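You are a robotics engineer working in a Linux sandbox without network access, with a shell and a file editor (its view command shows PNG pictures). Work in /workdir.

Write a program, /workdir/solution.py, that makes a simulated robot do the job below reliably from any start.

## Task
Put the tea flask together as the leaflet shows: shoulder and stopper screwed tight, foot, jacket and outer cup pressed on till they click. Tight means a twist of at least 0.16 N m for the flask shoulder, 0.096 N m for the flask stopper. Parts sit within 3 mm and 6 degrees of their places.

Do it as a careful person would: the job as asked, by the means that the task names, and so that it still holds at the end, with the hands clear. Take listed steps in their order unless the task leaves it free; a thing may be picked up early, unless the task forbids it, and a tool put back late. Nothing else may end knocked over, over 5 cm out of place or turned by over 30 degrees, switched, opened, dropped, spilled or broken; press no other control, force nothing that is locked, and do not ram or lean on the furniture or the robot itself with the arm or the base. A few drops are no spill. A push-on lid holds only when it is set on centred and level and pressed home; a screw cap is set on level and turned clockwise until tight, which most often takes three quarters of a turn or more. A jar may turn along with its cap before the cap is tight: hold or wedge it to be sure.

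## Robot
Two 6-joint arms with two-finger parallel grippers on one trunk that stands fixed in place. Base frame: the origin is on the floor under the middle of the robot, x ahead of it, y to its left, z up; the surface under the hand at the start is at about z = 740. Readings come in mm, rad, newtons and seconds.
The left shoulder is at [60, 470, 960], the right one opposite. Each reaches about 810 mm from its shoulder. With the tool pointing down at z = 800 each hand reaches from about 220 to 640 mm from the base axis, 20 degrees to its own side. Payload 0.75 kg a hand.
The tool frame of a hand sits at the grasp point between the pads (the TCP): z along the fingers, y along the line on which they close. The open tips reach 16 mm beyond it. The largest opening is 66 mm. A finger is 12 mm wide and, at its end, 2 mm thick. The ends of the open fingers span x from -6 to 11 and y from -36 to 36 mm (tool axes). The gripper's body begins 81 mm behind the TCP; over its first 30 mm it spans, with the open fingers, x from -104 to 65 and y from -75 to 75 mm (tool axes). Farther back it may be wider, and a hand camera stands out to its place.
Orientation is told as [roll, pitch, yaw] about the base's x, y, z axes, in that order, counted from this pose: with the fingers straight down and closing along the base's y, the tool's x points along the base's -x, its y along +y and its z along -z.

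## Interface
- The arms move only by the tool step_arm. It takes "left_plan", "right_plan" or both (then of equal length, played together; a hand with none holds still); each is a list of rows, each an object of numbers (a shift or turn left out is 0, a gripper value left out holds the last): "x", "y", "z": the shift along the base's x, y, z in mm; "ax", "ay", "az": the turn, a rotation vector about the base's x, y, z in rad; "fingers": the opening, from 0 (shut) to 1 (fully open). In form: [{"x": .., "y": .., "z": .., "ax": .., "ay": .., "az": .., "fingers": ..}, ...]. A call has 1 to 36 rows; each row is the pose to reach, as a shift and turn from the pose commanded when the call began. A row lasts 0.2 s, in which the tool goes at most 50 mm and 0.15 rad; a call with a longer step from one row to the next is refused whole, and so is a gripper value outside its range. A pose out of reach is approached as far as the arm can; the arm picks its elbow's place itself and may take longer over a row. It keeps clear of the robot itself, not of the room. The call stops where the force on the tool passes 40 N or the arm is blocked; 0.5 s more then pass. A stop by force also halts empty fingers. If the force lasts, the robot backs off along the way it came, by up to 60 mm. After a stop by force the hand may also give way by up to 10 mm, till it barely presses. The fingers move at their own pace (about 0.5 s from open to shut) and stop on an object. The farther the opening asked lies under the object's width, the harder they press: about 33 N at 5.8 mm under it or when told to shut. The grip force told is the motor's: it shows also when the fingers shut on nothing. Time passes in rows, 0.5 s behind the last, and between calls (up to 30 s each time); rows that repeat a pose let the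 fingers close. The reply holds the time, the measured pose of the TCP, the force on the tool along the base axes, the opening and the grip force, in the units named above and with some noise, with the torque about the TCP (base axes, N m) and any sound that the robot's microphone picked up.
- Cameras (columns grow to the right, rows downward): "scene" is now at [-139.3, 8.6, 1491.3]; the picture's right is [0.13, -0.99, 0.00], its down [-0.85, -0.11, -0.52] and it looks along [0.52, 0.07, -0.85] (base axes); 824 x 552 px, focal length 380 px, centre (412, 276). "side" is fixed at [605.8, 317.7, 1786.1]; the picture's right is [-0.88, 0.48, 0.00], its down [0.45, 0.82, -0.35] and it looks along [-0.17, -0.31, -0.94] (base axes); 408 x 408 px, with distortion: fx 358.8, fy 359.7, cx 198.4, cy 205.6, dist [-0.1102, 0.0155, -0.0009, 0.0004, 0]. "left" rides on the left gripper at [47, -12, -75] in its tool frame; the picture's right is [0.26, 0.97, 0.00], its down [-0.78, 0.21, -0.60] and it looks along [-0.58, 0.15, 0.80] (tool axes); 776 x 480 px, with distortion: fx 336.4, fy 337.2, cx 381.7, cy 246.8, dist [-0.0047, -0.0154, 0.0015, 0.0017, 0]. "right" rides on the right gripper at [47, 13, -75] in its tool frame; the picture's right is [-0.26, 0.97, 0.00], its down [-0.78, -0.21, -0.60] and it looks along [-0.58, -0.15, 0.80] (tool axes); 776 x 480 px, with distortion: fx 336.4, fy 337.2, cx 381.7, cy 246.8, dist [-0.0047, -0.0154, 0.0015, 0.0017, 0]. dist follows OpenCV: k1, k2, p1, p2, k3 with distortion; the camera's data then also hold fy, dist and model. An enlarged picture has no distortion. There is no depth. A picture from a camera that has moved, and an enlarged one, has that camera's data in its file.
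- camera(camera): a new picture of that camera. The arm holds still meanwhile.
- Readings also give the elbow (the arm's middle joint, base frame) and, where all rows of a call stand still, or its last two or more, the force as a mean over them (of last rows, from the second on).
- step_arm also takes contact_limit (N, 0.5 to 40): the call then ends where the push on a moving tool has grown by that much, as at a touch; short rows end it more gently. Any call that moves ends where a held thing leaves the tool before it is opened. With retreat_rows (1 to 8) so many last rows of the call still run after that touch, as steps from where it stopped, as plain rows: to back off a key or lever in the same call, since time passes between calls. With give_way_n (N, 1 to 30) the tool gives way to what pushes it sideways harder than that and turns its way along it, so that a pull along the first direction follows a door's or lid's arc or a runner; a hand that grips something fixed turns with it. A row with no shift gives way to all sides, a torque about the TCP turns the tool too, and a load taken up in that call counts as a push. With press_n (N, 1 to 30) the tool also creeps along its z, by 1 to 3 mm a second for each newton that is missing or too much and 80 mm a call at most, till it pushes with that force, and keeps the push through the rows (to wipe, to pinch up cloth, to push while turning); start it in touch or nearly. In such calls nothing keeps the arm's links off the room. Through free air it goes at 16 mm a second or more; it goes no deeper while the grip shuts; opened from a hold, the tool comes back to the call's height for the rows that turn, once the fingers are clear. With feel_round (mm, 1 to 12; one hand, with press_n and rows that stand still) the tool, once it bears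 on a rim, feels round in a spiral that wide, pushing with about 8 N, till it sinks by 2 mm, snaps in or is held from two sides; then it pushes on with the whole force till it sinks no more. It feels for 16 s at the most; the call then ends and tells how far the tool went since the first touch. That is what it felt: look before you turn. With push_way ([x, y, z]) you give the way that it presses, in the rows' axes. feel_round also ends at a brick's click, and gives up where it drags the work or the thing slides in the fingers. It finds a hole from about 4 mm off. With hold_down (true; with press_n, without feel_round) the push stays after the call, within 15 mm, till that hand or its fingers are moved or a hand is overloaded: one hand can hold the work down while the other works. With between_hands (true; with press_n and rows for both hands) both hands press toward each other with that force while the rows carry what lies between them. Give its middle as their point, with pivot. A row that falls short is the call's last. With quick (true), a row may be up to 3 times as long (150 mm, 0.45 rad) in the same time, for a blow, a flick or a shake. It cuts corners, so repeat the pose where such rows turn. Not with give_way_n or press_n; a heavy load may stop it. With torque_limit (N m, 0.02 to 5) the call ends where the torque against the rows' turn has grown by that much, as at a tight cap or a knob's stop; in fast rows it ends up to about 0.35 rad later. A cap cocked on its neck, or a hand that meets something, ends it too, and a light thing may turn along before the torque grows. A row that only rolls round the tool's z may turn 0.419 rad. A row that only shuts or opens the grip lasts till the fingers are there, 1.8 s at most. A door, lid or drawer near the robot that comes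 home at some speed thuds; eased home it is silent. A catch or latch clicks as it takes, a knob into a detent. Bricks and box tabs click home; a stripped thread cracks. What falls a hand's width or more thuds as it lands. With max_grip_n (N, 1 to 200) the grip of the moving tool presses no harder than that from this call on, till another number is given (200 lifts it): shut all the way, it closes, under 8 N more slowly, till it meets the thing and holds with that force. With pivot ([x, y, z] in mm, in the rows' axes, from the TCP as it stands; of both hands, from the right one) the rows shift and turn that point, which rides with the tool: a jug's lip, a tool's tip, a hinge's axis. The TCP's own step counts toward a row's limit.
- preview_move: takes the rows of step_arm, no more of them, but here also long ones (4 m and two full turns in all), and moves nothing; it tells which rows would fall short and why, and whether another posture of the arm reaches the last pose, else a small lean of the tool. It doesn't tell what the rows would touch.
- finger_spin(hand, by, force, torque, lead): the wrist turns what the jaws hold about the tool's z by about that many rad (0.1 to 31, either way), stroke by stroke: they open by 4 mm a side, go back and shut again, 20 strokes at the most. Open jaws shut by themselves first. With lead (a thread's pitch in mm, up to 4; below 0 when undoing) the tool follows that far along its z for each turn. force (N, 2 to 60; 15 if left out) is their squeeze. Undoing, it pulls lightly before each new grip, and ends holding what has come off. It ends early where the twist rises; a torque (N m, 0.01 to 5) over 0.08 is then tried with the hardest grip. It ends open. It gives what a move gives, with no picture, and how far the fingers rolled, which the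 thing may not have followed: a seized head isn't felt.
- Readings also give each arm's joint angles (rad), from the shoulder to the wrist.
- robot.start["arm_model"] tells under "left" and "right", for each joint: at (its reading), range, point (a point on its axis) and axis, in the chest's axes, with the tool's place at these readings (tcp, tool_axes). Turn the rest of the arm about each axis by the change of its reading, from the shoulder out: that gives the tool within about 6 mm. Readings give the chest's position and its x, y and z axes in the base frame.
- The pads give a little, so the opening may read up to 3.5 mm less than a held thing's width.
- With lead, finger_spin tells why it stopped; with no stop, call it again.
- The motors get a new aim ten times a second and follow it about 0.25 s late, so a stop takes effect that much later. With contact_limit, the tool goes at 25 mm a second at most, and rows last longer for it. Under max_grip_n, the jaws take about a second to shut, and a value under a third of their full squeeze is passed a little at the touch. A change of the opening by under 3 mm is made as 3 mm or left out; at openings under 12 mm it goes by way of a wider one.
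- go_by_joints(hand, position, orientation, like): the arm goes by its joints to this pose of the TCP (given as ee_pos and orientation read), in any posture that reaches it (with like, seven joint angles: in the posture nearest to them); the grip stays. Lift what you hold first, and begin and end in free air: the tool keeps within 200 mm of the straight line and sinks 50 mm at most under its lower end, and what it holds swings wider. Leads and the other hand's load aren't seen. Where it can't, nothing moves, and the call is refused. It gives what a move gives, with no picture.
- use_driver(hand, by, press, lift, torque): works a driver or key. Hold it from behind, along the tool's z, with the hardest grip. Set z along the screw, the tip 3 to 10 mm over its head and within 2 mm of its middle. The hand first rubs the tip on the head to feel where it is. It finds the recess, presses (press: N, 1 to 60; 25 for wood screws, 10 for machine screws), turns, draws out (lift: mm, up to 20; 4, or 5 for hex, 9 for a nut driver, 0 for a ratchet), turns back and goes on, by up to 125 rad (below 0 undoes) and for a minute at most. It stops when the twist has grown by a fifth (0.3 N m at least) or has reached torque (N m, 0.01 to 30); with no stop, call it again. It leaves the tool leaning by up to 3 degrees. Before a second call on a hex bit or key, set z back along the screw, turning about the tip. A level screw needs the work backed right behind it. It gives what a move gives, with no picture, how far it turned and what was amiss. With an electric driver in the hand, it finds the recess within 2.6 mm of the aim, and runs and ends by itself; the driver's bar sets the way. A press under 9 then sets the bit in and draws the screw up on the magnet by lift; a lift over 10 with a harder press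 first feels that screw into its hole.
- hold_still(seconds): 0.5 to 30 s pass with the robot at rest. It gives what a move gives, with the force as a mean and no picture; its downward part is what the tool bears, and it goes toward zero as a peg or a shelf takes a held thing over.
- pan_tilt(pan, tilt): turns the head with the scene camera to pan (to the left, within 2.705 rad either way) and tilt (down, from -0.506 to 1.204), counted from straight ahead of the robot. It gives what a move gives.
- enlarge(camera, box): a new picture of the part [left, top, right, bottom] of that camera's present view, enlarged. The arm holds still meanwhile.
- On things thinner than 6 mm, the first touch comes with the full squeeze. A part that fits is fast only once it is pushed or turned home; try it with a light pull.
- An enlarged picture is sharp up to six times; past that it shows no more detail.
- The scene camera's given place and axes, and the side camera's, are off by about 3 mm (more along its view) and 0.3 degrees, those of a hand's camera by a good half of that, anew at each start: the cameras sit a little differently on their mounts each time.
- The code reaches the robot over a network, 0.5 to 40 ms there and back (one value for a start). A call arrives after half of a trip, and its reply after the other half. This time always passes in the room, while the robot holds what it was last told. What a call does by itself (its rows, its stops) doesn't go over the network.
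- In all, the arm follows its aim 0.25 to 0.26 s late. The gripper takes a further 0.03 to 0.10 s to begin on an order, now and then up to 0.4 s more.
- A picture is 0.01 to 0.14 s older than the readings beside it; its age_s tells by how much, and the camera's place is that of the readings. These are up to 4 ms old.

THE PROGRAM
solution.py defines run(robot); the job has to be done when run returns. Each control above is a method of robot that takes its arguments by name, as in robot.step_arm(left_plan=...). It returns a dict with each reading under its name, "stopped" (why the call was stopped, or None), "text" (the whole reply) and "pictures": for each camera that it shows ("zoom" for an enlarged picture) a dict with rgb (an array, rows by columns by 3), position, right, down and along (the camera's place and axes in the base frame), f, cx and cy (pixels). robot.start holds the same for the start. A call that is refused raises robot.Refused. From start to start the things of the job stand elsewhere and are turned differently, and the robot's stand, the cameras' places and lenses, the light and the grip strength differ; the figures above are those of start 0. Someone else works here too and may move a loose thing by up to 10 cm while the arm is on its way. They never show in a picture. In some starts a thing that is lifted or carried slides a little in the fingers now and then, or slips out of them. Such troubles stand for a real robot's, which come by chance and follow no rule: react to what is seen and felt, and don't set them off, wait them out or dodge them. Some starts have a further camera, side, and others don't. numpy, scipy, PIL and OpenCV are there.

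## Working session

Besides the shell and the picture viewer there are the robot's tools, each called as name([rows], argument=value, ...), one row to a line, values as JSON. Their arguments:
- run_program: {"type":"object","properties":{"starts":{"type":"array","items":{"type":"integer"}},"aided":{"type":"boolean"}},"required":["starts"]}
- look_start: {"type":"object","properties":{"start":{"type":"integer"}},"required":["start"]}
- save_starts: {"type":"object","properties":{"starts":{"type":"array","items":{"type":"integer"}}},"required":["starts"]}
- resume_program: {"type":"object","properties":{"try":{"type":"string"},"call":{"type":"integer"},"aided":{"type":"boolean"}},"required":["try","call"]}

Start 0 reads:
t: 0.0
left_ee_pos: [395.5, 134.0, 969.5]
left_orientation: [0.009, 0.012, 0.0]
left_ft_force: [0.4, 0.0, 0.1]
left_moment: [0.02, 0.01, 0.01]
left_opening: 66.0
left_gripper_force: 0.1
left_joint angles: [0.785, 0.433, 0.0, 1.264, 0.002, 1.459, 0.784]
left_elbow: [187.0, 343.1, 1207.0]
right_ee_pos: [370.7, -192.8, 977.3]
right_orientation: [-0.007, 0.009, 0.002]
right_ft_force: [-0.5, 0.5, -0.3]
right_moment: [-0.01, 0.01, 0.01]
right_opening: 66.0
right_gripper_force: 0.0
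right_joint angles: [0.728, 0.227, 0.0, 1.553, 0.0, 1.375, 0.726]
right_elbow: [153.0, -387.0, 1238.8]
chest position: [-0.1, 0.0, 959.8]
chest axes: [[1.0, -0.0002, 0.0], [0.0002, 1.0, 0.0], [0.0, 0.0, 1.0]]
head pan, tilt: [0.126, 1.021]
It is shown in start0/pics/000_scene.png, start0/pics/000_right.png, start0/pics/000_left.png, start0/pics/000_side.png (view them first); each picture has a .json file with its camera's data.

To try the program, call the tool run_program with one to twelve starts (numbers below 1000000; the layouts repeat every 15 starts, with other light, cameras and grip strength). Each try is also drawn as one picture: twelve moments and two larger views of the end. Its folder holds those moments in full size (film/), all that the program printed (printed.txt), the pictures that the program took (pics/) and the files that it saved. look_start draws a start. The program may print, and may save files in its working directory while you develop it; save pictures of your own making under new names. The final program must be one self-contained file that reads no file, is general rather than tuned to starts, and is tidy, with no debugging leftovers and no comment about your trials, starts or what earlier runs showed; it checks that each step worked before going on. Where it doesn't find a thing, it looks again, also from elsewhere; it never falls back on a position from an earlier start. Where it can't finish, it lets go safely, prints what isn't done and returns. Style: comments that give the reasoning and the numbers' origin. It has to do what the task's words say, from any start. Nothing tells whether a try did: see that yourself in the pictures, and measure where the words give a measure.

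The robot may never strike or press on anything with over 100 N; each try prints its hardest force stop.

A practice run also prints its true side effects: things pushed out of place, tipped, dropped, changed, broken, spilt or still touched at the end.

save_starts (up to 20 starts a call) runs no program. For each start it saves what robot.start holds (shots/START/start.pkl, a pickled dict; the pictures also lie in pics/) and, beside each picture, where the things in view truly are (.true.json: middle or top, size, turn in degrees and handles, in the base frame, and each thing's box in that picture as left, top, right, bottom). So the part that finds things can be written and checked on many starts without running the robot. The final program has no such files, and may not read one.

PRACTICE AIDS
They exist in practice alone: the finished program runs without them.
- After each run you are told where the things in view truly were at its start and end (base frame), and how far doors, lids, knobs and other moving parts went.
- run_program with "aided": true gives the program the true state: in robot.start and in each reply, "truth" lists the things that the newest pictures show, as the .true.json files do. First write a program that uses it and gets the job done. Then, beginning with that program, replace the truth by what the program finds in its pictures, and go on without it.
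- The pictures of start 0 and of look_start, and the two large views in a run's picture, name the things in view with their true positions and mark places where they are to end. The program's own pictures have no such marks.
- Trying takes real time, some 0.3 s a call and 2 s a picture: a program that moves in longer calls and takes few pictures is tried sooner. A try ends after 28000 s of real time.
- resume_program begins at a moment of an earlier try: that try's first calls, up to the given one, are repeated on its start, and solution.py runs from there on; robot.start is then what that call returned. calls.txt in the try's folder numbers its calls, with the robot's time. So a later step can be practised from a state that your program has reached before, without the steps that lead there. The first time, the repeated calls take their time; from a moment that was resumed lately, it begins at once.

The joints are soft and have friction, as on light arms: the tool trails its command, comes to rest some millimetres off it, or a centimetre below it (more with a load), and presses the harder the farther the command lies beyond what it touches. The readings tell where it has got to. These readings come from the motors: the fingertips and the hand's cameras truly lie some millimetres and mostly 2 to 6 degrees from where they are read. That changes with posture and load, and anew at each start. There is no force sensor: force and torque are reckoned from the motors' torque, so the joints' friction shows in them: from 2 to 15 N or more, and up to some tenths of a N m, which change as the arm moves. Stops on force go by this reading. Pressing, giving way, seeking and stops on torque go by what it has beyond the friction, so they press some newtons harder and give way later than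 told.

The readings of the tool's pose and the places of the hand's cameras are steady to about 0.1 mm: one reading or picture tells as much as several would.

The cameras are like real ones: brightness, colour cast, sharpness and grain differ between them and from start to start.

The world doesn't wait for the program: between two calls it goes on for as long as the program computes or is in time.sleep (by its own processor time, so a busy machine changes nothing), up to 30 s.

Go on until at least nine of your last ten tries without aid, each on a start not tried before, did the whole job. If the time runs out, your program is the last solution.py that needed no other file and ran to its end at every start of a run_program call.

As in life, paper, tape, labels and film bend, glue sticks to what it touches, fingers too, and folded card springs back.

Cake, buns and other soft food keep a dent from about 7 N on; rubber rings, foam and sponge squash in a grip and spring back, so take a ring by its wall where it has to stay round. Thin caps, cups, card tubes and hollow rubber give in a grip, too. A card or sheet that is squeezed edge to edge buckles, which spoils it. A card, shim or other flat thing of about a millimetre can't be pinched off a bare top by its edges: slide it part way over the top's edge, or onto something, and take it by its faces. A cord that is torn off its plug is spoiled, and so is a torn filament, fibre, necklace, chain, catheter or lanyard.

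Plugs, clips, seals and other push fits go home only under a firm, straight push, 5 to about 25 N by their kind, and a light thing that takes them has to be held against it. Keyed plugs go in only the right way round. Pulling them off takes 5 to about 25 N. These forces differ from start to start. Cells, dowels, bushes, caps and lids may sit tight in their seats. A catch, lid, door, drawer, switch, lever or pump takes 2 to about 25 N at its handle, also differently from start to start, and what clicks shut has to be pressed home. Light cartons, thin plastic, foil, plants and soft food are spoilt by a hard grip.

```bash
cd /workdir; ls -laR . | head -60; cat start0/pics/*.json; nproc; free -g; python3 -V
```

```text
.:
total 16
drwxr-xr-x  4 agent agent 4096 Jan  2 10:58 .
drwxr-xr-x 22 root  root  4096 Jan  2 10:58 ..
drwxr-xr-x  2 agent agent 4096 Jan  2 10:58 pics
drwxr-xr-x  3 agent agent 4096 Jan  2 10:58 start0

./pics:
total 8
drwxr-xr-x 2 agent agent 4096 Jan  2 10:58 .
drwxr-xr-x 4 agent agent 4096 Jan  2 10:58 ..

./start0:
total 12
drwxr-xr-x 3 agent agent 4096 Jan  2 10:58 .
drwxr-xr-x 4 agent agent 4096 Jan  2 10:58 ..
drwxr-xr-x 2 agent agent 4096 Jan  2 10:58 pics

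./start0/pics:
total 1744
drwxr-xr-x 2 agent agent   4096 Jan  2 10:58 .
drwxr-xr-x 3 agent agent   4096 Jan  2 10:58 ..
-rw-r--r-- 1 agent agent    273 Jan  1  1970 000_left.json
-rw-r--r-- 1 agent agent 397156 Jan  1  1970 000_left.png
-rw-r--r-- 1 agent agent    277 Jan  1  1970 000_right.json
-rw-r--r-- 1 agent agent 453836 Jan  1  1970 000_right.png
-rw-r--r-- 1 agent agent    192 Jan  1  1970 000_scene.json
-rw-r--r-- 1 agent agent 644858 Jan  1  1970 000_scene.png
-rw-r--r-- 1 agent agent    275 Jan  1  1970 000_side.json
-rw-r--r-- 1 agent agent 258786 Jan  1  1970 000_side.png
{"position": [350.2, 121.7, 1046.3], "right": [-0.255, 0.9669, 0.0133], "down": [0.7834, 0.1986, 0.589], "along": [0.5668, 0.1606, -0.8081], "f": 336.4, "cx": 381.7, "cy": 246.8, "fy": 337.2, "dist": [-0.0047, -0.0154, 0.0015, 0.0017, 0], "model": "radial", "age_s": 0.051}{"position": [323.7, -179.4, 1052.5], "right": [0.2559, 0.9666, -0.0083], "down": [0.7814, -0.2018, 0.5905], "along": [0.5691, -0.1576, -0.807], "f": 336.4, "cx": 381.7, "cy": 246.8, "fy": 337.2, "dist": [-0.0047, -0.0154, 0.0015, 0.0017, 0], "model": "radial", "age_s": 0.028}{"position": [-139.3, 8.6, 1491.3], "right": [0.1254, -0.9921, 0.0], "down": [-0.8462, -0.1069, -0.522], "along": [0.5179, 0.0654, -0.853], "f": 379.5, "cx": 412.0, "cy": 276.0, "age_s": 0.03}{"position": [605.8, 317.7, 1786.1], "right": [-0.8779, 0.4789, 0.0], "down": [0.4489, 0.8229, -0.3484], "along": [-0.1668, -0.3059, -0.9373], "f": 358.8, "cx": 198.4, "cy": 205.6, "fy": 359.7, "dist": [-0.1102, 0.0155, -0.0009, 0.0004, 0], "model": "radial", "age_s": 0.041}2
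               total        used        free      shared  buff/cache   available
Mem:               3           0           3           0           0           3
Swap:              0           0           0
Python 3.13.15
```

View /workdir/start0/pics/000_scene.png

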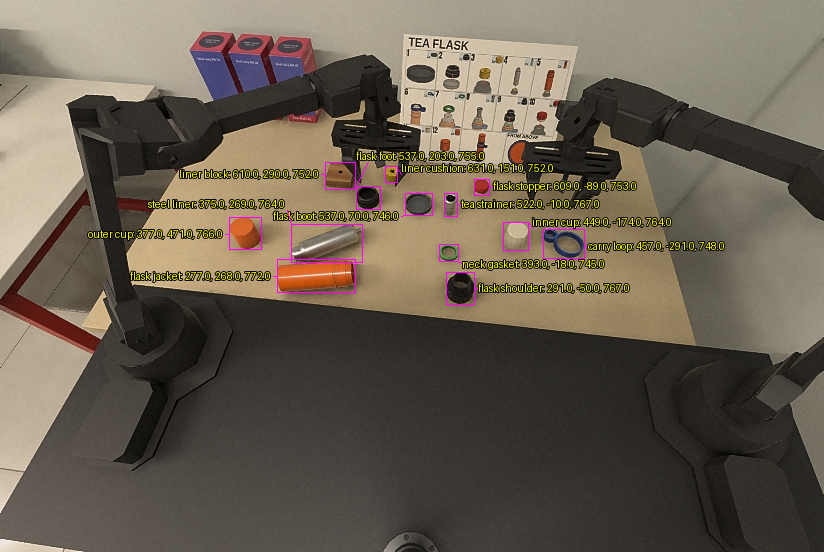

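View /workdir/start0/pics/000_right.png

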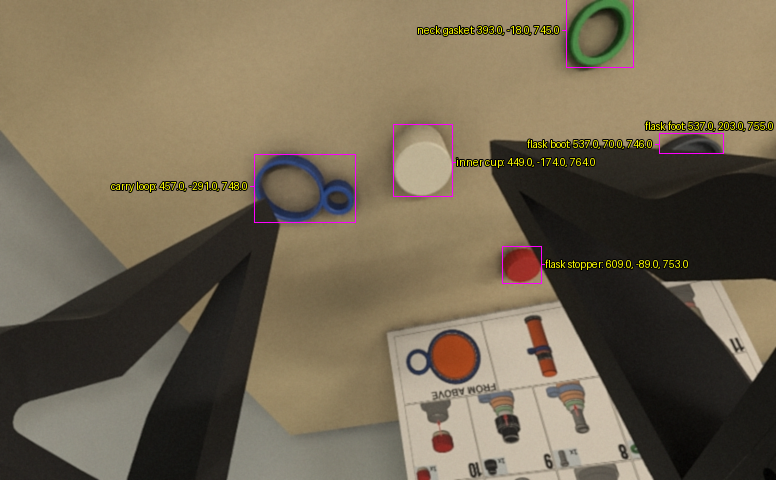

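View /workdir/start0/pics/000_left.png

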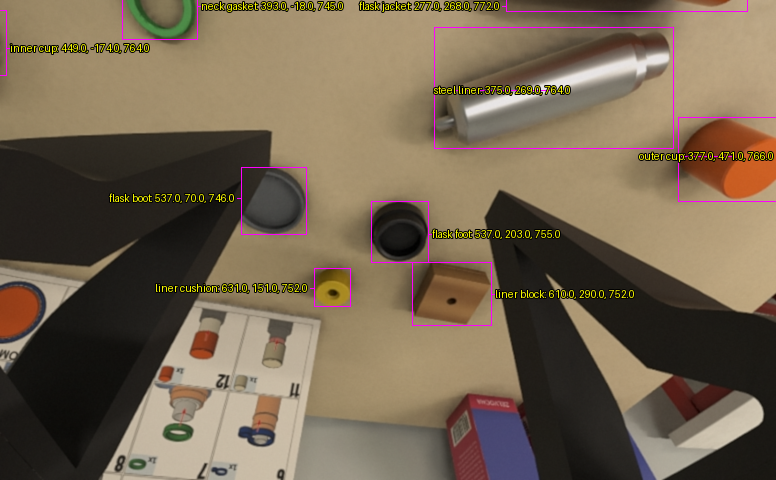

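View /workdir/start0/pics/000_side.png

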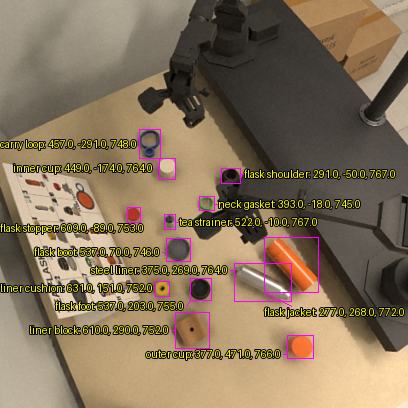

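save_starts(starts=[0,1,2,3,4,5,6,7,8,9,10,11,12,13,14])

```text
shots/0: start.pkl, pics/000_scene.true.json, pics/000_right.true.json, pics/000_left.true.json, pics/000_side.true.json
shots/1: start.pkl, pics/000_scene.true.json, pics/000_right.true.json, pics/000_left.true.json, pics/000_side.true.json
shots/2: start.pkl, pics/000_scene.true.json, pics/000_right.true.json, pics/000_left.true.json, pics/000_side.true.json
shots/3: start.pkl, pics/000_scene.true.json, pics/000_right.true.json, pics/000_left.true.json, pics/000_side.true.json
shots/4: start.pkl, pics/000_scene.true.json, pics/000_right.true.json, pics/000_left.true.json, pics/000_side.true.json
shots/5: start.pkl, pics/000_scene.true.json, pics/000_right.true.json, pics/000_left.true.json, pics/000_side.true.json
shots/6: start.pkl, pics/000_scene.true.json, pics/000_right.true.json, pics/000_left.true.json, pics/000_side.true.json
shots/7: start.pkl, pics/000_scene.true.json, pics/000_right.true.json, pics/000_left.true.json, pics/000_side.true.json
shots/8: start.pkl, pics/000_scene.true.json, pics/000_right.true.json, pics/000_left.true.json, pics/000_side.true.json
shots/9: start.pkl, pics/000_scene.true.json, pics/000_right.true.json, pics/000_left.true.json, pics/000_side.true.json
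shots/10: start.pkl, pics/000_scene.true.json, pics/000_right.true.json, pics/000_left.true.json, pics/000_side.true.json
shots/11: start.pkl, pics/000_scene.true.json, pics/000_right.true.json, pics/000_left.true.json, pics/000_side.true.json
shots/12: start.pkl, pics/000_scene.true.json, pics/000_right.true.json, pics/000_left.true.json, pics/000_side.true.json
shots/13: start.pkl, pics/000_scene.true.json, pics/000_right.true.json, pics/000_left.true.json, pics/000_side.true.json
shots/14: start.pkl, pics/000_scene.true.json, pics/000_right.true.json, pics/000_left.true.json, pics/000_side.true.json
```

```bash
cd /workdir; ls -R shots | head -40; cat shots/0/pics/*scene*.true.json; python3 -c "
import pickle
d=pickle.load(open('shots/0/start.pkl','rb'))
for k,v in d.items():
    if k=='pictures':
        for c,p in v.items(): print(c,{a:(b if a!='rgb' else b.shape) for a,b in p.items()})
    else: print(k,v)
"; pip list 2>/dev/null
```

```text
shots:
0
1
10
11
12
13
14
2
3
4
5
6
7
8
9

shots/0:
pics
start.pkl

shots/0/pics:
000_left.json
000_left.png
000_left.true.json
000_right.json
000_right.png
000_right.true.json
000_scene.json
000_scene.png
000_scene.true.json
000_side.json
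000_side.png
000_side.true.json

shots/1:
pics
start.pkl

shots/1/pics:
{"time_s": 0.0, "things": [{"name": "flask boot", "centre": [537.0, 70.0, 746.0], "size": [69.0, 69.0, 13.0], "yaw": 22.0, "tilt": 0, "foot_top_z": [740.0, 753.0], "box": [405, 193, 432, 215]}, {"name": "liner cushion", "centre": [631.0, 151.0, 752.0], "size": [40.0, 38.0, 24.0], "yaw": -52.0, "tilt": 0, "foot_top_z": [740.0, 764.0], "box": [385, 166, 397, 182]}, {"name": "steel liner", "centre": [375.0, 269.0, 764.0], "size": [47.0, 47.0, 170.0], "yaw": -146.0, "tilt": 90, "foot_top_z": [740.0, 787.0], "box": [291, 224, 362, 262]}, {"name": "carry loop", "centre": [457.0, -291.0, 748.0], "size": [98.0, 68.0, 16.0], "yaw": 63.0, "tilt": 0, "foot_top_z": [740.0, 756.0], "box": [543, 229, 584, 258]}, {"name": "neck gasket", "centre": [393.0, -18.0, 745.0], "size": [45.0, 45.0, 10.0], "yaw": 147.0, "tilt": 0, "foot_top_z": [740.0, 750.0], "box": [439, 244, 458, 261]}, {"name": "tea strainer", "centre": [522.0, -10.0, 767.0], "size": [33.0, 33.0, 54.0], "yaw": -5.0, "tilt": 0, "foot_top_z": [740.0, 794.0], "box": [444, 193, 457, 216]}, {"name": "inner cup", "centre": [449.0, -174.0, 764.0], "size": [49.0, 49.0, 47.0], "yaw": 50.0, "tilt": 0, "foot_top_z": [740.0, 787.0], "box": [503, 222, 528, 250]}, {"name": "flask foot", "centre": [537.0, 203.0, 755.0], "size": [59.0, 59.0, 30.0], "yaw": -169.0, "tilt": 0, "foot_top_z": [740.0, 770.0], "box": [356, 186, 380, 209]}, {"name": "flask jacket", "centre": [277.0, 268.0, 772.0], "size": [65.0, 65.0, 158.0], "yaw": 101.0, "tilt": 89, "foot_top_z": [737.0, 806.0], "box": [277, 259, 355, 292]}, {"name": "flask shoulder", "centre": [291.0, -50.0, 767.0], "size": [60.0, 60.0, 54.0], "yaw": 9.0, "tilt": 0, "foot_top_z": [740.0, 794.0], "box": [446, 272, 474, 304]},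 {"name": "flask stopper", "centre": [609.0, -89.0, 753.0], "size": [39.0, 39.0, 26.0], "yaw": -34.0, "tilt": 0, "foot_top_z": [740.0, 766.0], "box": [474, 179, 489, 195]}, {"name": "outer cup", "centre": [377.0, 471.0, 766.0], "size": [57.0, 57.0, 52.0], "yaw": -74.0, "tilt": 0, "foot_top_z": [740.0, 792.0], "box": [229, 217, 261, 249]}, {"name": "liner block", "centre": [610.0, 290.0, 752.0], "size": [70.0, 70.0, 24.0], "yaw": -90.0, "tilt": 0, "foot_top_z": [740.0, 764.0], "box": [325, 162, 355, 189]}]}stopped None
text t: 0.0
left_ee_pos: [395.5, 134.0, 969.5]
left_orientation: [0.009, 0.012, 0.0]
left_ft_force: [0.4, 0.0, 0.1]
left_moment: [0.02, 0.01, 0.01]
left_opening: 66.0
left_gripper_force: 0.1
left_joint angles: [0.785, 0.433, 0.0, 1.264, 0.002, 1.459, 0.784]
left_elbow: [187.0, 343.1, 1207.0]
right_ee_pos: [370.7, -192.8, 977.3]
right_orientation: [-0.007, 0.009, 0.002]
right_ft_force: [-0.5, 0.5, -0.3]
right_moment: [-0.01, 0.01, 0.01]
right_opening: 66.0
right_gripper_force: 0.0
right_joint angles: [0.728, 0.227, 0.0, 1.553, 0.0, 1.375, 0.726]
right_elbow: [153.0, -387.0, 1238.8]
chest position: [-0.1, 0.0, 959.8]
chest axes: [[1.0, -0.0002, 0.0], [0.0002, 1.0, 0.0], [0.0, 0.0, 1.0]]
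head pan, tilt: [0.126, 1.021]
t 0.0
left_ee_pos [395.5, 134.0, 969.5]
left_orientation [0.009, 0.012, 0.0]
left_ft_force [0.4, 0.0, 0.1]
left_moment [0.02, 0.01, 0.01]
left_opening 66.0
left_gripper_force 0.1
left_joint angles [0.785, 0.433, 0.0, 1.264, 0.002, 1.459, 0.784]
left_elbow [187.0, 343.1, 1207.0]
right_ee_pos [370.7, -192.8, 977.3]
right_orientation [-0.007, 0.009, 0.002]
right_ft_force [-0.5, 0.5, -0.3]
right_moment [-0.01, 0.01, 0.01]
right_opening 66.0
right_gripper_force 0.0
right_joint angles [0.728, 0.227, 0.0, 1.553, 0.0, 1.375, 0.726]
right_elbow [153.0, -387.0, 1238.8]
chest position [-0.1, 0.0, 959.8]
chest axes [[1.0, -0.0002, 0.0], [0.0002, 1.0, 0.0], [0.0, 0.0, 1.0]]
head pan, tilt [0.126, 1.021]
scene {'position': array([-139.3,    8.6, 1491.3]), 'right': array([ 0.1254, -0.9921,  0.    ]), 'down': array([-0.8462, -0.1069, -0.522 ]), 'along': array([ 0.5179,  0.0654, -0.853 ]), 'f': 379.5, 'cx': 412.0, 'cy': 276.0, 'age_s': 0.03, 'rgb': (552, 824, 3)}
right {'position': array([ 323.7, -179.4, 1052.5]), 'right': array([ 0.2559,  0.9666, -0.0083]), 'down': array([ 0.7814, -0.2018,  0.5905]), 'along': array([ 0.5691, -0.1576, -0.807 ]), 'f': 336.4, 'cx': 381.7, 'cy': 246.8, 'fy': 337.2, 'dist': array([-0.0047, -0.0154,  0.0015,  0.0017,  0.    ]), 'model': 'radial', 'age_s': 0.028, 'rgb': (480, 776, 3)}
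left {'position': array([ 350.2,  121.7, 1046.3]), 'right': array([-0.255 ,  0.9669,  0.0133]), 'down': array([0.7834, 0.1986, 0.589 ]), 'along': array([ 0.5668,  0.1606, -0.8081]), 'f': 336.4, 'cx': 381.7, 'cy': 246.8, 'fy': 337.2, 'dist': array([-0.0047, -0.0154,  0.0015,  0.0017,  0.    ]), 'model': 'radial', 'age_s': 0.051, 'rgb': (480, 776, 3)}
side {'position': array([ 605.8,  317.7, 1786.1]), 'right': array([-0.8779,  0.4789,  0.    ]), 'down': array([ 0.4489,  0.8229, -0.3484]), 'along': array([-0.1668, -0.3059, -0.9373]), 'f': 358.8, 'cx': 198.4, 'cy': 205.6, 'fy': 359.7, 'dist': array([-0.1102,  0.0155, -0.0009,  0.0004,  0.    ]), 'model': 'radial', 'age_s': 0.041, 'rgb': (408, 408, 3)}
arm_model {'left': {'at': [0.7847, 0.43337, 0.0, 1.26449, 0.00244, 1.4591, 0.78383], 'range': [[-3.05433, 3.05433], [-1.81514, 1.22173], [0.0, 0.0], [0.03491, 3.10669], [-3.05433, 3.05433], [-1.8326, 2.19911], [-3.05433, 3.05433]], 'point': [[60.0, 470.0, -48.0], [60.0, 470.0, 0.0], [60.0, 470.0, 0.0], [187.4, 342.8, 247.3], [327.8, 202.6, 221.9], [397.9, 132.5, 209.2], [396.6, 133.4, 104.5]], 'axis': [[0.0, 0.0, -1.0], [0.7066, 0.7076, 0.0], [0.0, 0.0, 0.0], [0.7066, 0.7076, 0.0], [-0.7019, 0.7009, 0.1267], [0.7064, 0.7078, -0.0025], [0.0126, -0.009, 0.9999]], 'slides': [False, False, False, False, False, False, False], 'tcp': [395.5, 134.3, 9.5], 'tool_axes': [[-0.9999, -0.0001, 0.0118], [0.0, 1.0, 0.009], [-0.0118, 0.009, -0.9999]]}, 'right': {'at': [0.72815, 0.22602, 0.0, 1.55264, 0.0007, 1.3748, 0.72588], 'range': [[-3.05433, 3.05433], [-1.81514, 1.22173], [0.0, 0.0], [0.03491, 3.10669], [-3.05433, 3.05433], [-1.8326, 2.19911], [-3.05433, 3.05433]], 'point': [[60.0, -470.0, -48.1], [60.0, -470.0, 0.0], [60.0, -470.0, 0.0], [153.5, -386.6, 279.0], [299.6, -256.4, 237.7], [372.6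, -191.3, 217.1], [371.6, -192.1, 112.3]], 'axis': [[0.0, 0.0, 1.0], [-0.6654, 0.7464, 0.0], [0.0, 0.0, 0.0], [-0.6654, 0.7464, 0.0], [0.7304, 0.6511, -0.2065], [-0.6653, 0.7465, 0.0007], [-0.0094, -0.0075, -0.9999]], 'slides': [False, False, False, False, False, False, False], 'tcp': [370.8, -192.8, 17.3], 'tool_axes': [[-1.0, -0.0013, 0.0087], [-0.0013, 1.0, -0.0075], [-0.0086, -0.0075, -0.9999]]}}
```

```bash
cd /workdir; python3 -c "
import json,glob
for s in range(15):
    d=json.load(open(f'shots/{s}/pics/000_scene.true.json'))
    print('--',s)
    print('; '.join(f\"{t['name'].split()[-1]} {[int(v) for v in t['centre'][:2]]} {[int(v) for v in t['size']]} y{int(t['yaw'])} t{t['tilt']}\" for t in d['things']))
"; python3 -c "
from PIL import Image
import numpy as np
W=Image.new('RGB',(1800,1500))
for s in range(15):
    im=Image.open(f'shots/{s}/pics/000_scene.png').crop((112,20,712,320))
    W.paste(im,((s%3)*600,(s//3)*300))
W.save('pics/all_scene.png')
"; python3 -c "import numpy,scipy,cv2,PIL;print(numpy.__version__,scipy.__version__,cv2.__version__,PIL.__version__)"; python3 -c "import matplotlib" ; python3 -c "import mujoco"; which gcc g++
```

```text
-- 0
boot [537, 70] [69, 69, 13] y22 t0; cushion [631, 151] [40, 38, 24] y-52 t0; liner [375, 269] [47, 47, 170] y-146 t90; loop [457, -291] [98, 68, 16] y63 t0; gasket [393, -18] [45, 45, 10] y147 t0; strainer [522, -10] [33, 33, 54] y-5 t0; cup [449, -174] [49, 49, 47] y50 t0; foot [537, 203] [59, 59, 30] y-169 t0; jacket [277, 268] [65, 65, 158] y101 t89; shoulder [291, -50] [60, 60, 54] y9 t0; stopper [609, -89] [39, 39, 26] y-34 t0; cup [377, 471] [57, 57, 52] y-74 t0; block [610, 290] [70, 70, 24] y-90 t0
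-- 1
boot [431, 326] [69, 69, 13] y-146 t0; cushion [536, 318] [40, 38, 24] y84 t0; liner [442, 207] [47, 47, 170] y-98 t90; loop [319, -87] [98, 68, 16] y83 t0; gasket [619, -286] [45, 45, 10] y-13 t0; strainer [513, -22] [33, 33, 54] y165 t0; cup [582, 92] [49, 49, 47] y84 t0; foot [314, 475] [59, 59, 30] y27 t0; jacket [747, 315] [65, 65, 158] y88 t89; shoulder [445, 82] [60, 60, 54] y-46 t0; stopper [494, -180] [39, 39, 26] y24 t0; cup [567, 532] [57, 57, 52] y-168 t0; block [610, 340] [70, 70, 24] y-90 t0
-- 2
boot [542, 17] [69, 69, 13] y-87 t0; cushion [691, 231] [40, 38, 24] y-152 t0; liner [507, 330] [47, 47, 170] y6 t90; loop [538, -223] [98, 68, 16] y-89 t0; gasket [359, 5] [45, 45, 10] y-47 t0; strainer [542, -91] [33, 33, 54] y-10 t0; cup [264, 64] [49, 49, 47] y-18 t0; foot [475, 110] [59, 59, 30] y80 t0; jacket [449, 218] [65, 65, 158] y158 t89; shoulder [451, -136] [60, 60, 54] y6 t0; stopper [607, 191] [39, 39, 26] y-126 t0; cup [503, 505] [57, 57, 52] y26 t0; leaflet [765, -167] [420, 193, 265] y-94 t0
-- 3
boot [654, 194] [69, 69, 13] y-8 t0; cushion [519, 210] [40, 38, 24] y143 t0; liner [269, 313] [47, 47, 170] y56 t90; loop [512, -187] [98, 68, 16] y172 t0; gasket [621, 302] [45, 45, 10] y-148 t0; strainer [551, 16] [33, 33, 54] y65 t0; cup [407, -106] [49, 49, 47] y-96 t0; foot [300, 509] [59, 59, 30] y32 t0; jacket [352, 389] [65, 65, 158] y95 t89; shoulder [344, 65] [60, 60, 54] y104 t0; stopper [620, -29] [39, 39, 26] y54 t0; cup [427, 263] [57, 57, 52] y-92 t0; block [610, 390] [70, 70, 24] y-90 t0
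-- 4
boot [354, 171] [69, 69, 13] y64 t0; cushion [458, 477] [40, 38, 24] y122 t0; liner [396, 104] [47, 47, 170] y137 t90; loop [601, -45] [98, 68, 16] y-139 t0; gasket [653, 224] [45, 45, 10] y156 t0; strainer [365, -90] [33, 33, 54] y-9 t0; cup [489, -266] [49, 49, 47] y36 t0; foot [518, 264] [59, 59, 30] y94 t0; jacket [316, 329] [65, 65, 158] y91 t89; shoulder [561, 121] [60, 60, 54] y22 t0; stopper [275, -102] [39, 39, 26] y138 t0; cup [756, 385] [57, 57, 52] y-4 t0; block [610, 340] [70, 70, 24] y-90 t0
-- 5
boot [657, 200] [69, 69, 13] y126 t0; cushion [458, 180] [40, 38, 24] y-11 t0; liner [603, 309] [47, 47, 170] y-95 t90; loop [562, 64] [98, 68, 16] y62 t0; gasket [539, -143] [45, 45, 10] y-57 t0; strainer [566, 180] [33, 33, 54] y-178 t0; cup [424, -81] [49, 49, 47] y-59 t0; foot [384, 354] [59, 59, 30] y3 t0; jacket [389, 643] [65, 65, 158] y140 t89; shoulder [389, 94] [60, 60, 54] y142 t0; stopper [675, 69] [39, 39, 26] y153 t0; cup [297, 507] [57, 57, 52] y18 t0
-- 6
boot [514, 187] [69, 69, 13] y-145 t0; cushion [349, 252] [40, 38, 24] y-89 t0; liner [671, 197] [47, 47, 170] y-104 t90; loop [305, 26] [98, 68, 16] y-95 t0; gasket [449, 41] [45, 45, 10] y-153 t0; strainer [506, -122] [33, 33, 54] y14 t0; cup [538, -22] [49, 49, 47] y52 t0; foot [718, 329] [59, 59, 30] y-145 t0; jacket [484, 449] [65, 65, 158] y-10 t89; shoulder [363, -233] [60, 60, 54] y-116 t0; stopper [633, 121] [39, 39, 26] y0 t0; cup [372, 136] [57, 57, 52] y-133 t0; leaflet [733, -135] [420, 193, 265] y-91 t0
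-- 7
boot [261, 274] [69, 69, 13] y25 t0; cushion [626, 110] [40, 38, 24] y-178 t0; liner [538, 321] [47, 47, 170] y175 t90; loop [595, -93] [98, 68, 16] y172 t0; gasket [415, 304] [45, 45, 10] y-55 t0; strainer [382, 118] [33, 33, 54] y-122 t0; cup [312, -147] [49, 49, 47] y8 t0; foot [480, 127] [59, 59, 30] y167 t0; jacket [628, 568] [65, 65, 158] y18 t89; shoulder [452, -101] [60, 60, 54] y-5 t0; stopper [635, -241] [39, 39, 26] y-128 t0; cup [508, 428] [57, 57, 52] y-137 t0
-- 8
boot [562, 227] [69, 69, 13] y114 t0; cushion [513, 642] [40, 38, 24] y-8 t0; liner [477, 497] [47, 47, 170] y-123 t90; loop [499, -112] [98, 68, 16] y-117 t0; gasket [431, 285] [45, 45, 10] y0 t0; strainer [426, 153] [33, 33, 54] y-14 t0; cup [364, 178] [49, 49, 47] y-84 t0; foot [693, 362] [59, 59, 30] y92 t0; jacket [729, 545] [65, 65, 158] y120 t89; shoulder [502, 28] [60, 60, 54] y-90 t0; stopper [481, 367] [39, 39, 26] y-65 t0; cup [570, 347] [57, 57, 52] y-140 t0; block [610, 440] [70, 70, 24] y-90 t0
-- 9
boot [369, 376] [69, 69, 13] y127 t0; cushion [471, -68] [40, 38, 24] y111 t0; liner [523, 33] [47, 47, 170] y132 t90; loop [575, -171] [98, 68, 16] y8 t0; gasket [409, -224] [45, 45, 10] y-97 t0; strainer [348, 65] [33, 33, 54] y-154 t0; cup [573, -295] [49, 49, 47] y19 t0; foot [614, 145] [59, 59, 30] y-130 t0; jacket [691, 494] [65, 65, 158] y-132 t89; shoulder [346, -62] [60, 60, 54] y56 t0; stopper [648, -347] [39, 39, 26] y-172 t0; cup [512, 429] [57, 57, 52] y-173 t0; block [610, 290] [70, 70, 24] y-90 t0
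-- 10
boot [440, 186] [69, 69, 13] y-119 t0; cushion [516, 545] [40, 38, 24] y-125 t0; liner [464, 382] [47, 47, 170] y-98 t90; loop [634, 148] [98, 68, 16] y25 t0; gasket [425, -106] [45, 45, 10] y76 t0; strainer [555, 328] [33, 33, 54] y129 t0; cup [463, -28] [49, 49, 47] y-130 t0; foot [402, 492] [59, 59, 30] y-123 t0; jacket [745, 434] [65, 65, 158] y89 t89; shoulder [632, -189] [60, 60, 54] y-47 t0; stopper [605, -2] [39, 39, 26] y-168 t0; cup [397, 646] [57, 57, 52] y69 t0
-- 11
boot [464, 192] [69, 69, 13] y0 t0; cushion [468, 302] [40, 38, 24] y2 t0; liner [285, 379] [47, 47, 170] y27 t90; loop [623, -208] [98, 68, 16] y-75 t0; gasket [389, -38] [45, 45, 10] y-117 t0; strainer [677, 119] [33, 33, 54] y-156 t0; cup [496, -164] [49, 49, 47] y48 t0; foot [631, 18] [59, 59, 30] y-131 t0; jacket [434, 399] [65, 65, 158] y15 t89; shoulder [560, 149] [60, 60, 54] y102 t0; stopper [466, -32] [39, 39, 26] y128 t0; cup [392, 106] [57, 57, 52] y70 t0
-- 12
boot [607, 221] [69, 69, 13] y-88 t0; cushion [380, 414] [40, 38, 24] y147 t0; liner [547, 209] [47, 47, 170] y-11 t90; loop [518, -235] [98, 68, 16] y7 t0; gasket [560, 95] [45, 45, 10] y36 t0; strainer [338, 145] [33, 33, 54] y39 t0; cup [446, -48] [49, 49, 47] y-172 t0; foot [479, 437] [59, 59, 30] y132 t0; jacket [461, 294] [65, 65, 158] y178 t89; shoulder [403, -173] [60, 60, 54] y-26 t0; stopper [599, -152] [39, 39, 26] y-94 t0; cup [650, 457] [57, 57, 52] y-93 t0
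-- 13
boot [508, 278] [69, 69, 13] y-114 t0; cushion [723, 401] [40, 38, 24] y52 t0; liner [395, 320] [47, 47, 170] y67 t90; loop [580, -39] [98, 68, 16] y-57 t0; gasket [581, -153] [45, 45, 10] y134 t0; strainer [574, 111] [33, 33, 54] y17 t0; cup [471, -76] [49, 49, 47] y-11 t0; foot [624, 200] [59, 59, 30] y-53 t0; jacket [401, 407] [65, 65, 158] y-34 t89; shoulder [359, 170] [60, 60, 54] y-167 t0; stopper [453, 109] [39, 39, 26] y-29 t0; cup [468, 578] [57, 57, 52] y47 t0; block [610, 390] [70, 70, 24] y-90 t0
-- 14
boot [360, 167] [69, 69, 13] y-61 t0; cushion [475, 289] [40, 38, 24] y12 t0; liner [362, 474] [47, 47, 170] y20 t90; loop [391, -27] [98, 68, 16] y25 t0; gasket [453, 175] [45, 45, 10] y7 t0; strainer [536, -45] [33, 33, 54] y-171 t0; cup [371, -158] [49, 49, 47] y-104 t0; foot [527, 66] [59, 59, 30] y-133 t0; jacket [715, 205] [65, 65, 158] y78 t89; shoulder [594, 229] [60, 60, 54] y104 t0; stopper [526, -267] [39, 39, 26] y-20 t0; cup [337, 273] [57, 57, 52] y72 t0; block [610, 340] [70, 70, 24] y-90 t0; leaflet [740, -167] [420, 193, 265] y-98 t0
2.3.5 1.16.1 4.12.0 12.3.0Traceback (most recent call last):
  File "<string>", line 1, in <module>
    import matplotlib
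ModuleNotFoundError: No module named 'matplotlib'
which: no gcc in (/usr/local/sbin:/usr/local/bin:/usr/sbin:/usr/bin:/sbin:/bin)
which: no g++ in (/usr/local/sbin:/usr/local/bin:/usr/sbin:/usr/bin:/sbin:/bin)
```

View /workdir/pics/all_scene.png

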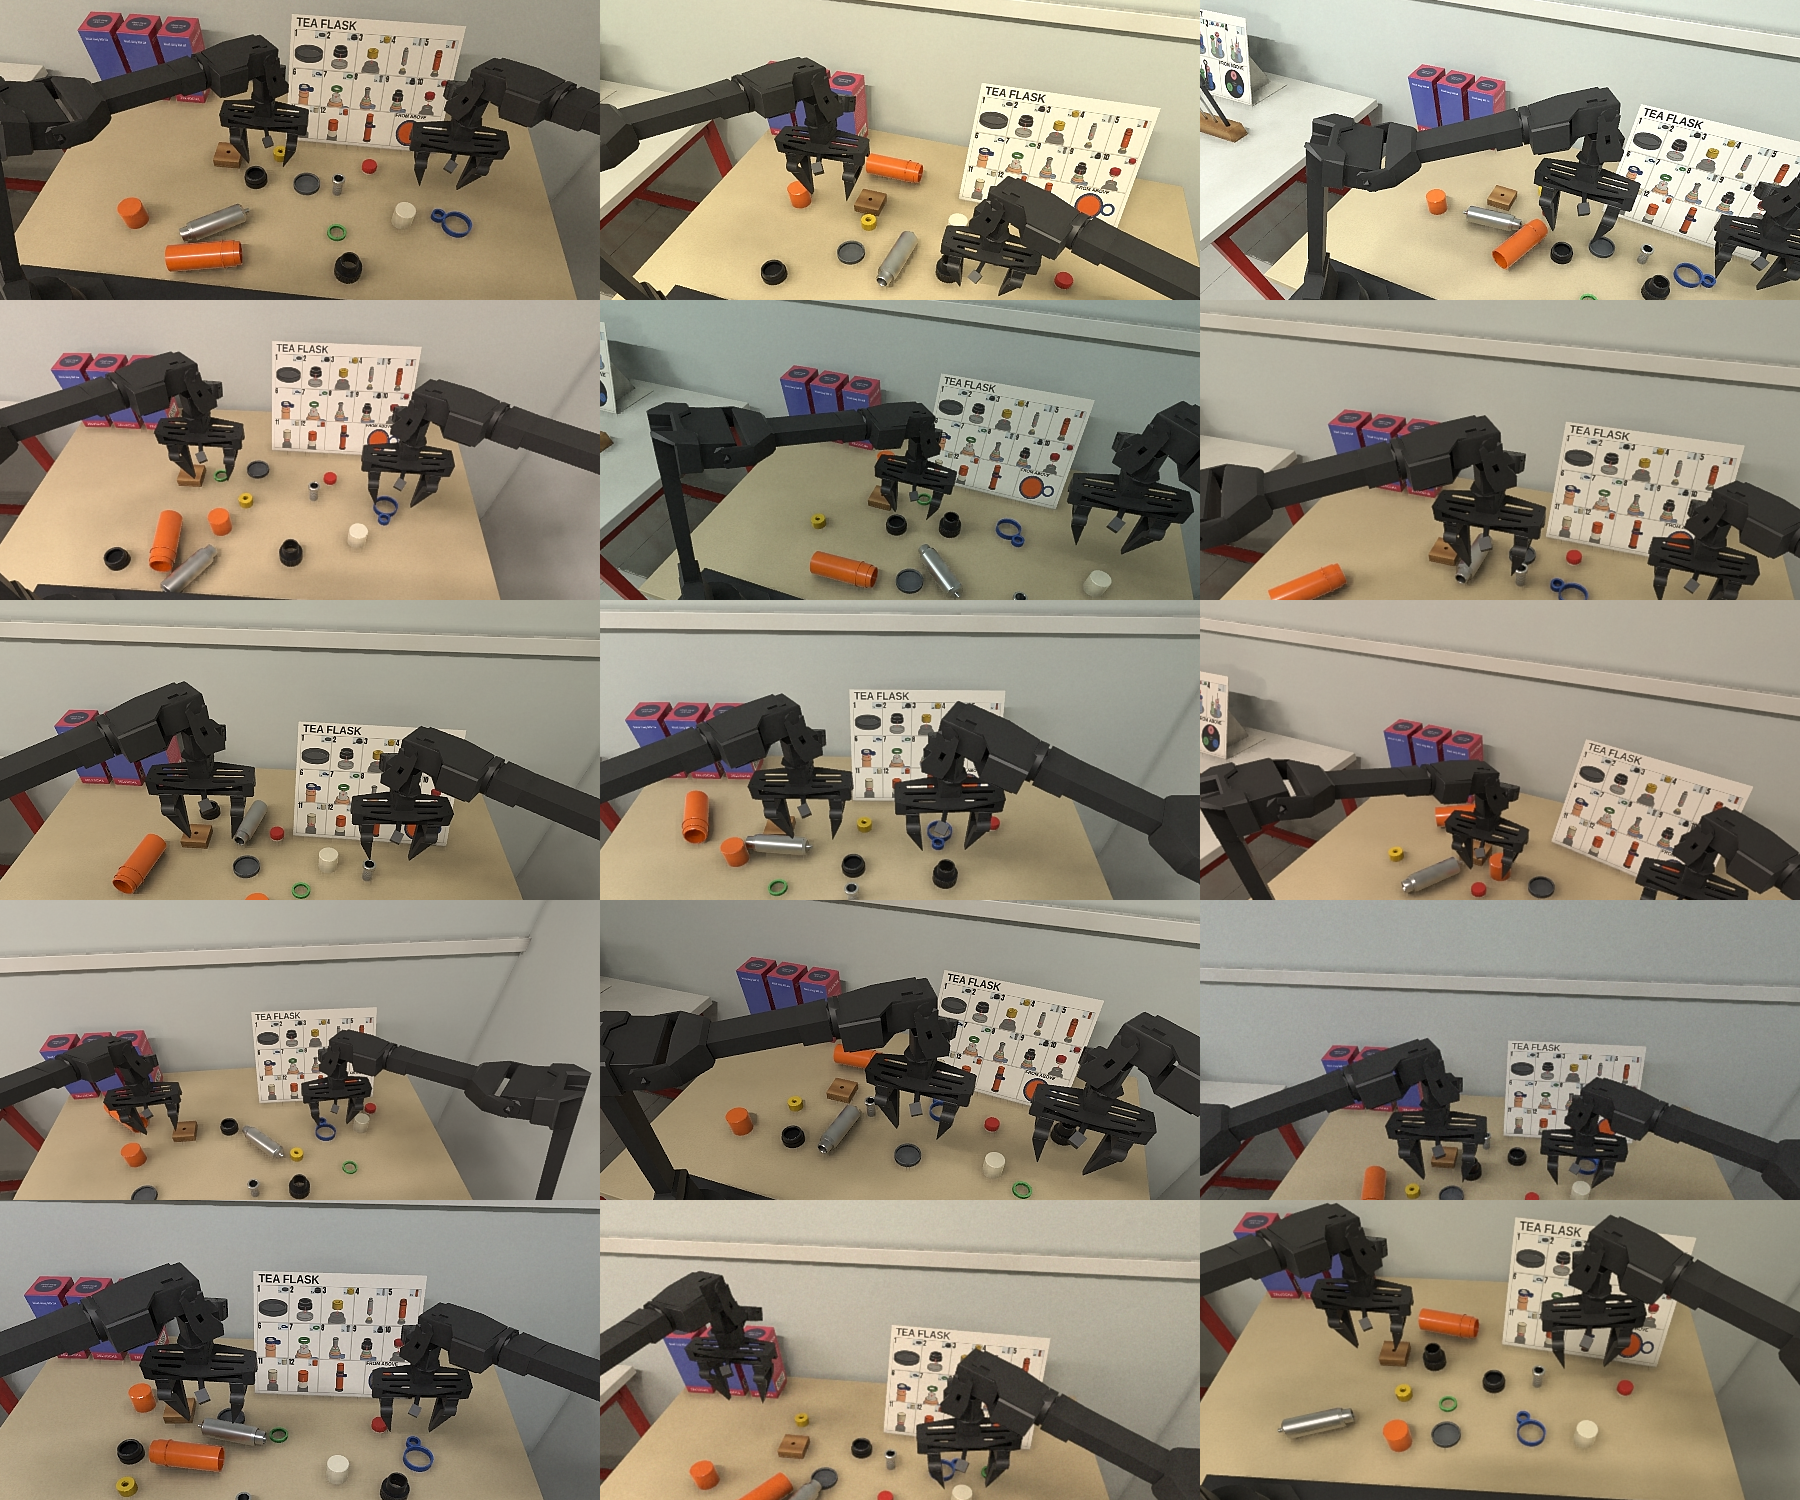

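```bash
cd /workdir; cat > solution.py <<'EOF'
import numpy as np, pickle
from PIL import Image
def run(robot):
    r=robot.start
    print(r.keys())
    print(r.get('truth'))
    rows=lambda x,y,z,n:[dict(x=x*(i+1)/n,y=y*(i+1)/n,z=z*(i+1)/n) for i in range(n)]
    r=robot.step_arm(left_plan=rows(-50,500,50,14),right_plan=rows(-50,-350,50,14))
    print(r['text']); print(r.keys(), r['pictures'].keys())
    r=robot.camera(camera='scene')
    p=r['pictures']['scene']
    def px(P):
        d=np.array(P)-p['position']; return np.array([p['cx']+p['f']*d@p['right']/(d@p['along']),p['cy']+p['f']*d@p['down']/(d@p['along'])])
    for box in ([395,25,585,175],[395,40,495,115],[485,45,585,120],[395,100,495,175],[485,100,585,175]):
        z=robot.enlarge(camera='scene',box=box)
        print(z['text'][:200],{k:v for k,v in z['pictures']['zoom'].items() if k!='rgb'},z['pictures']['zoom']['rgb'].shape)
    for t in r['truth']:
        b=t['box']; c=[(b[0]+b[2])/2,(b[1]+b[3])/2]; w=max(b[2]-b[0],40)*0.7
        z=robot.enlarge(camera='scene',box=[int(c[0]-w),int(c[1]-w*.7),int(c[0]+w),int(c[1]+w*.7)])
        print(t['name'],z['pictures']['zoom']['rgb'].shape,z['pictures']['zoom']['f'],z['t'])
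EOF
```

```text
(no output)
```

run_program(starts=[0], aided=true)

```text
start 0: the program crashed; ended at 4 s after 7 calls; force stops 0; side effects: none; picture: runs/002_start0/film.png
truly, at the start (base frame, mm): flask boot middle [537.0, 70.0, 746.0], turned 22.0 degrees; liner cushion middle [631.0, 151.0, 752.0], turned -52.0 degrees; steel liner middle [375.0, 269.0, 764.0], turned -146.0 degrees; carry loop middle [457.0, -291.0, 748.0], turned 63.0 degrees; neck gasket middle [393.0, -18.0, 745.0], turned 147.0 degrees; tea strainer middle [522.0, -10.0, 767.0], turned -5.0 degrees; inner cup middle [449.0, -174.0, 764.0], turned 50.0 degrees; flask foot middle [537.0, 203.0, 755.0], turned -169.0 degrees; flask jacket middle [277.0, 268.0, 772.0], turned 101.0 degrees; flask shoulder middle [291.0, -50.0, 767.0], turned 9.0 degrees; flask stopper middle [609.0, -89.0, 753.0], turned -34.0 degrees; outer cup middle [377.0, 471.0, 766.0], turned -74.0 degrees; liner block middle [610.0, 290.0, 752.0], turned -90.0 degrees
truly, at the end (base frame, mm): flask boot middle [537.0, 70.0, 746.0], turned 22.0 degrees; liner cushion middle [631.0, 151.0, 752.0], turned -52.0 degrees; steel liner middle [375.0, 269.0, 764.0], turned -146.0 degrees; carry loop middle [457.0, -291.0, 748.0], turned 63.0 degrees; neck gasket middle [393.0, -18.0, 745.0], turned 147.0 degrees; tea strainer middle [522.0, -10.0, 767.0], turned -5.0 degrees; inner cup middle [449.0, -174.0, 764.0], turned 50.0 degrees; flask foot middle [537.0, 203.0, 755.0], turned -169.0 degrees; flask jacket middle [277.0, 268.0, 772.0], turned 101.0 degrees; flask shoulder middle [291.0, -50.0, 767.0], turned 9.0 degrees; flask stopper middle [609.0, -89.0, 753.0], turned -34.0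 degrees; outer cup middle [377.0, 471.0, 766.0], turned -74.0 degrees
 [-0.1, 0.0, 959.8]
chest axes: [[1.0, 0.0, 0.0], [0.0, 1.0, 0.0], [0.0, 0.0, 1.0]]
head pan, tilt: [0.126, 1.021]
dict_keys(['stopped', 'text', 't', 'left_ee_pos', 'left_orientation', 'left_ft_force', 'left_moment', 'left_opening', 'left_gripper_force', 'left_joint angles', 'left_elbow', 'right_ee_pos', 'right_orientation', 'right_ft_force', 'right_moment', 'right_opening', 'right_gripper_force', 'right_joint angles', 'right_elbow', "left joints allow a turn about the tool's z of", "right joints allow a turn about the tool's z of", 'chest position', 'chest axes', 'head pan, tilt', 'truth', 'pictures']) dict_keys([])
3.68 times; it has an f, cx and cy of its own {'position': array([-139.3,    8.6, 1491.3]), 'right': array([ 0.1256, -0.9921,  0.    ]), 'down': array([-0.8462, -0.1071, -0.522 ]), 'along': array([ 0.5178,  0.0655, -0.853 ]), 'f': 1396.6, 'cx': 125.0, 'cy': 923.7, 'age_s': 0.034} (552, 824, 3)
7.36 times; it has an f, cx and cy of its own {'position': array([-139.3,    8.6, 1491.3]), 'right': array([ 0.1256, -0.9921,  0.    ]), 'down': array([-0.8462, -0.1071, -0.522 ]), 'along': array([ 0.5178,  0.0655, -0.853 ]), 'f': 2793.2, 'cx': 169.1, 'cy': 1737.0, 'age_s': 0.028} (552, 824, 3)
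7.36 times; it has an f, cx and cy of its own {'position': array([-139.3,    8.6, 1491.3]), 'right': array([ 0.1256, -0.9921,  0.    ]), 'down': array([-0.8462, -0.1071, -0.522 ]), 'along': array([ 0.5178,  0.0655, -0.853 ]), 'f': 2793.2, 'cx': -493.3, 'cy': 1700.2, 'age_s': 0.045} (552, 824, 3)
7.36 times; it has an f, cx and cy of its own {'position': array([-139.3,    8.6, 1491.3]), 'right': array([ 0.1256, -0.9921,  0.    ]), 'down': array([-0.8462, -0.1071, -0.522 ]), 'along': array([ 0.5178,  0.0655, -0.853 ]), 'f': 2793.2, 'cx': 169.1, 'cy': 1295.4, 'age_s': 0.038} (552, 824, 3)
7.36 times; it has an f, cx and cy of its own {'position': array([-139.3,    8.6, 1491.3]), 'right': array([ 0.1256, -0.9921,  0.    ]), 'down': array([-0.8462, -0.1071, -0.522 ]), 'along': array([ 0.5178,  0.0655, -0.853 ]), 'f': 2793.2, 'cx': -493.3, 'cy': 1295.4, 'age_s': 0.022} (552, 824, 3)
Traceback (most recent call last):
  File "solution.py", line 18, in run
    b=t['box']; c=[(b[0]+b[2])/2,(b[1]+b[3])/2]; w=max(b[2]-b[0],40)*0.7
      ~^^^^^^^
KeyError: 'box'
```

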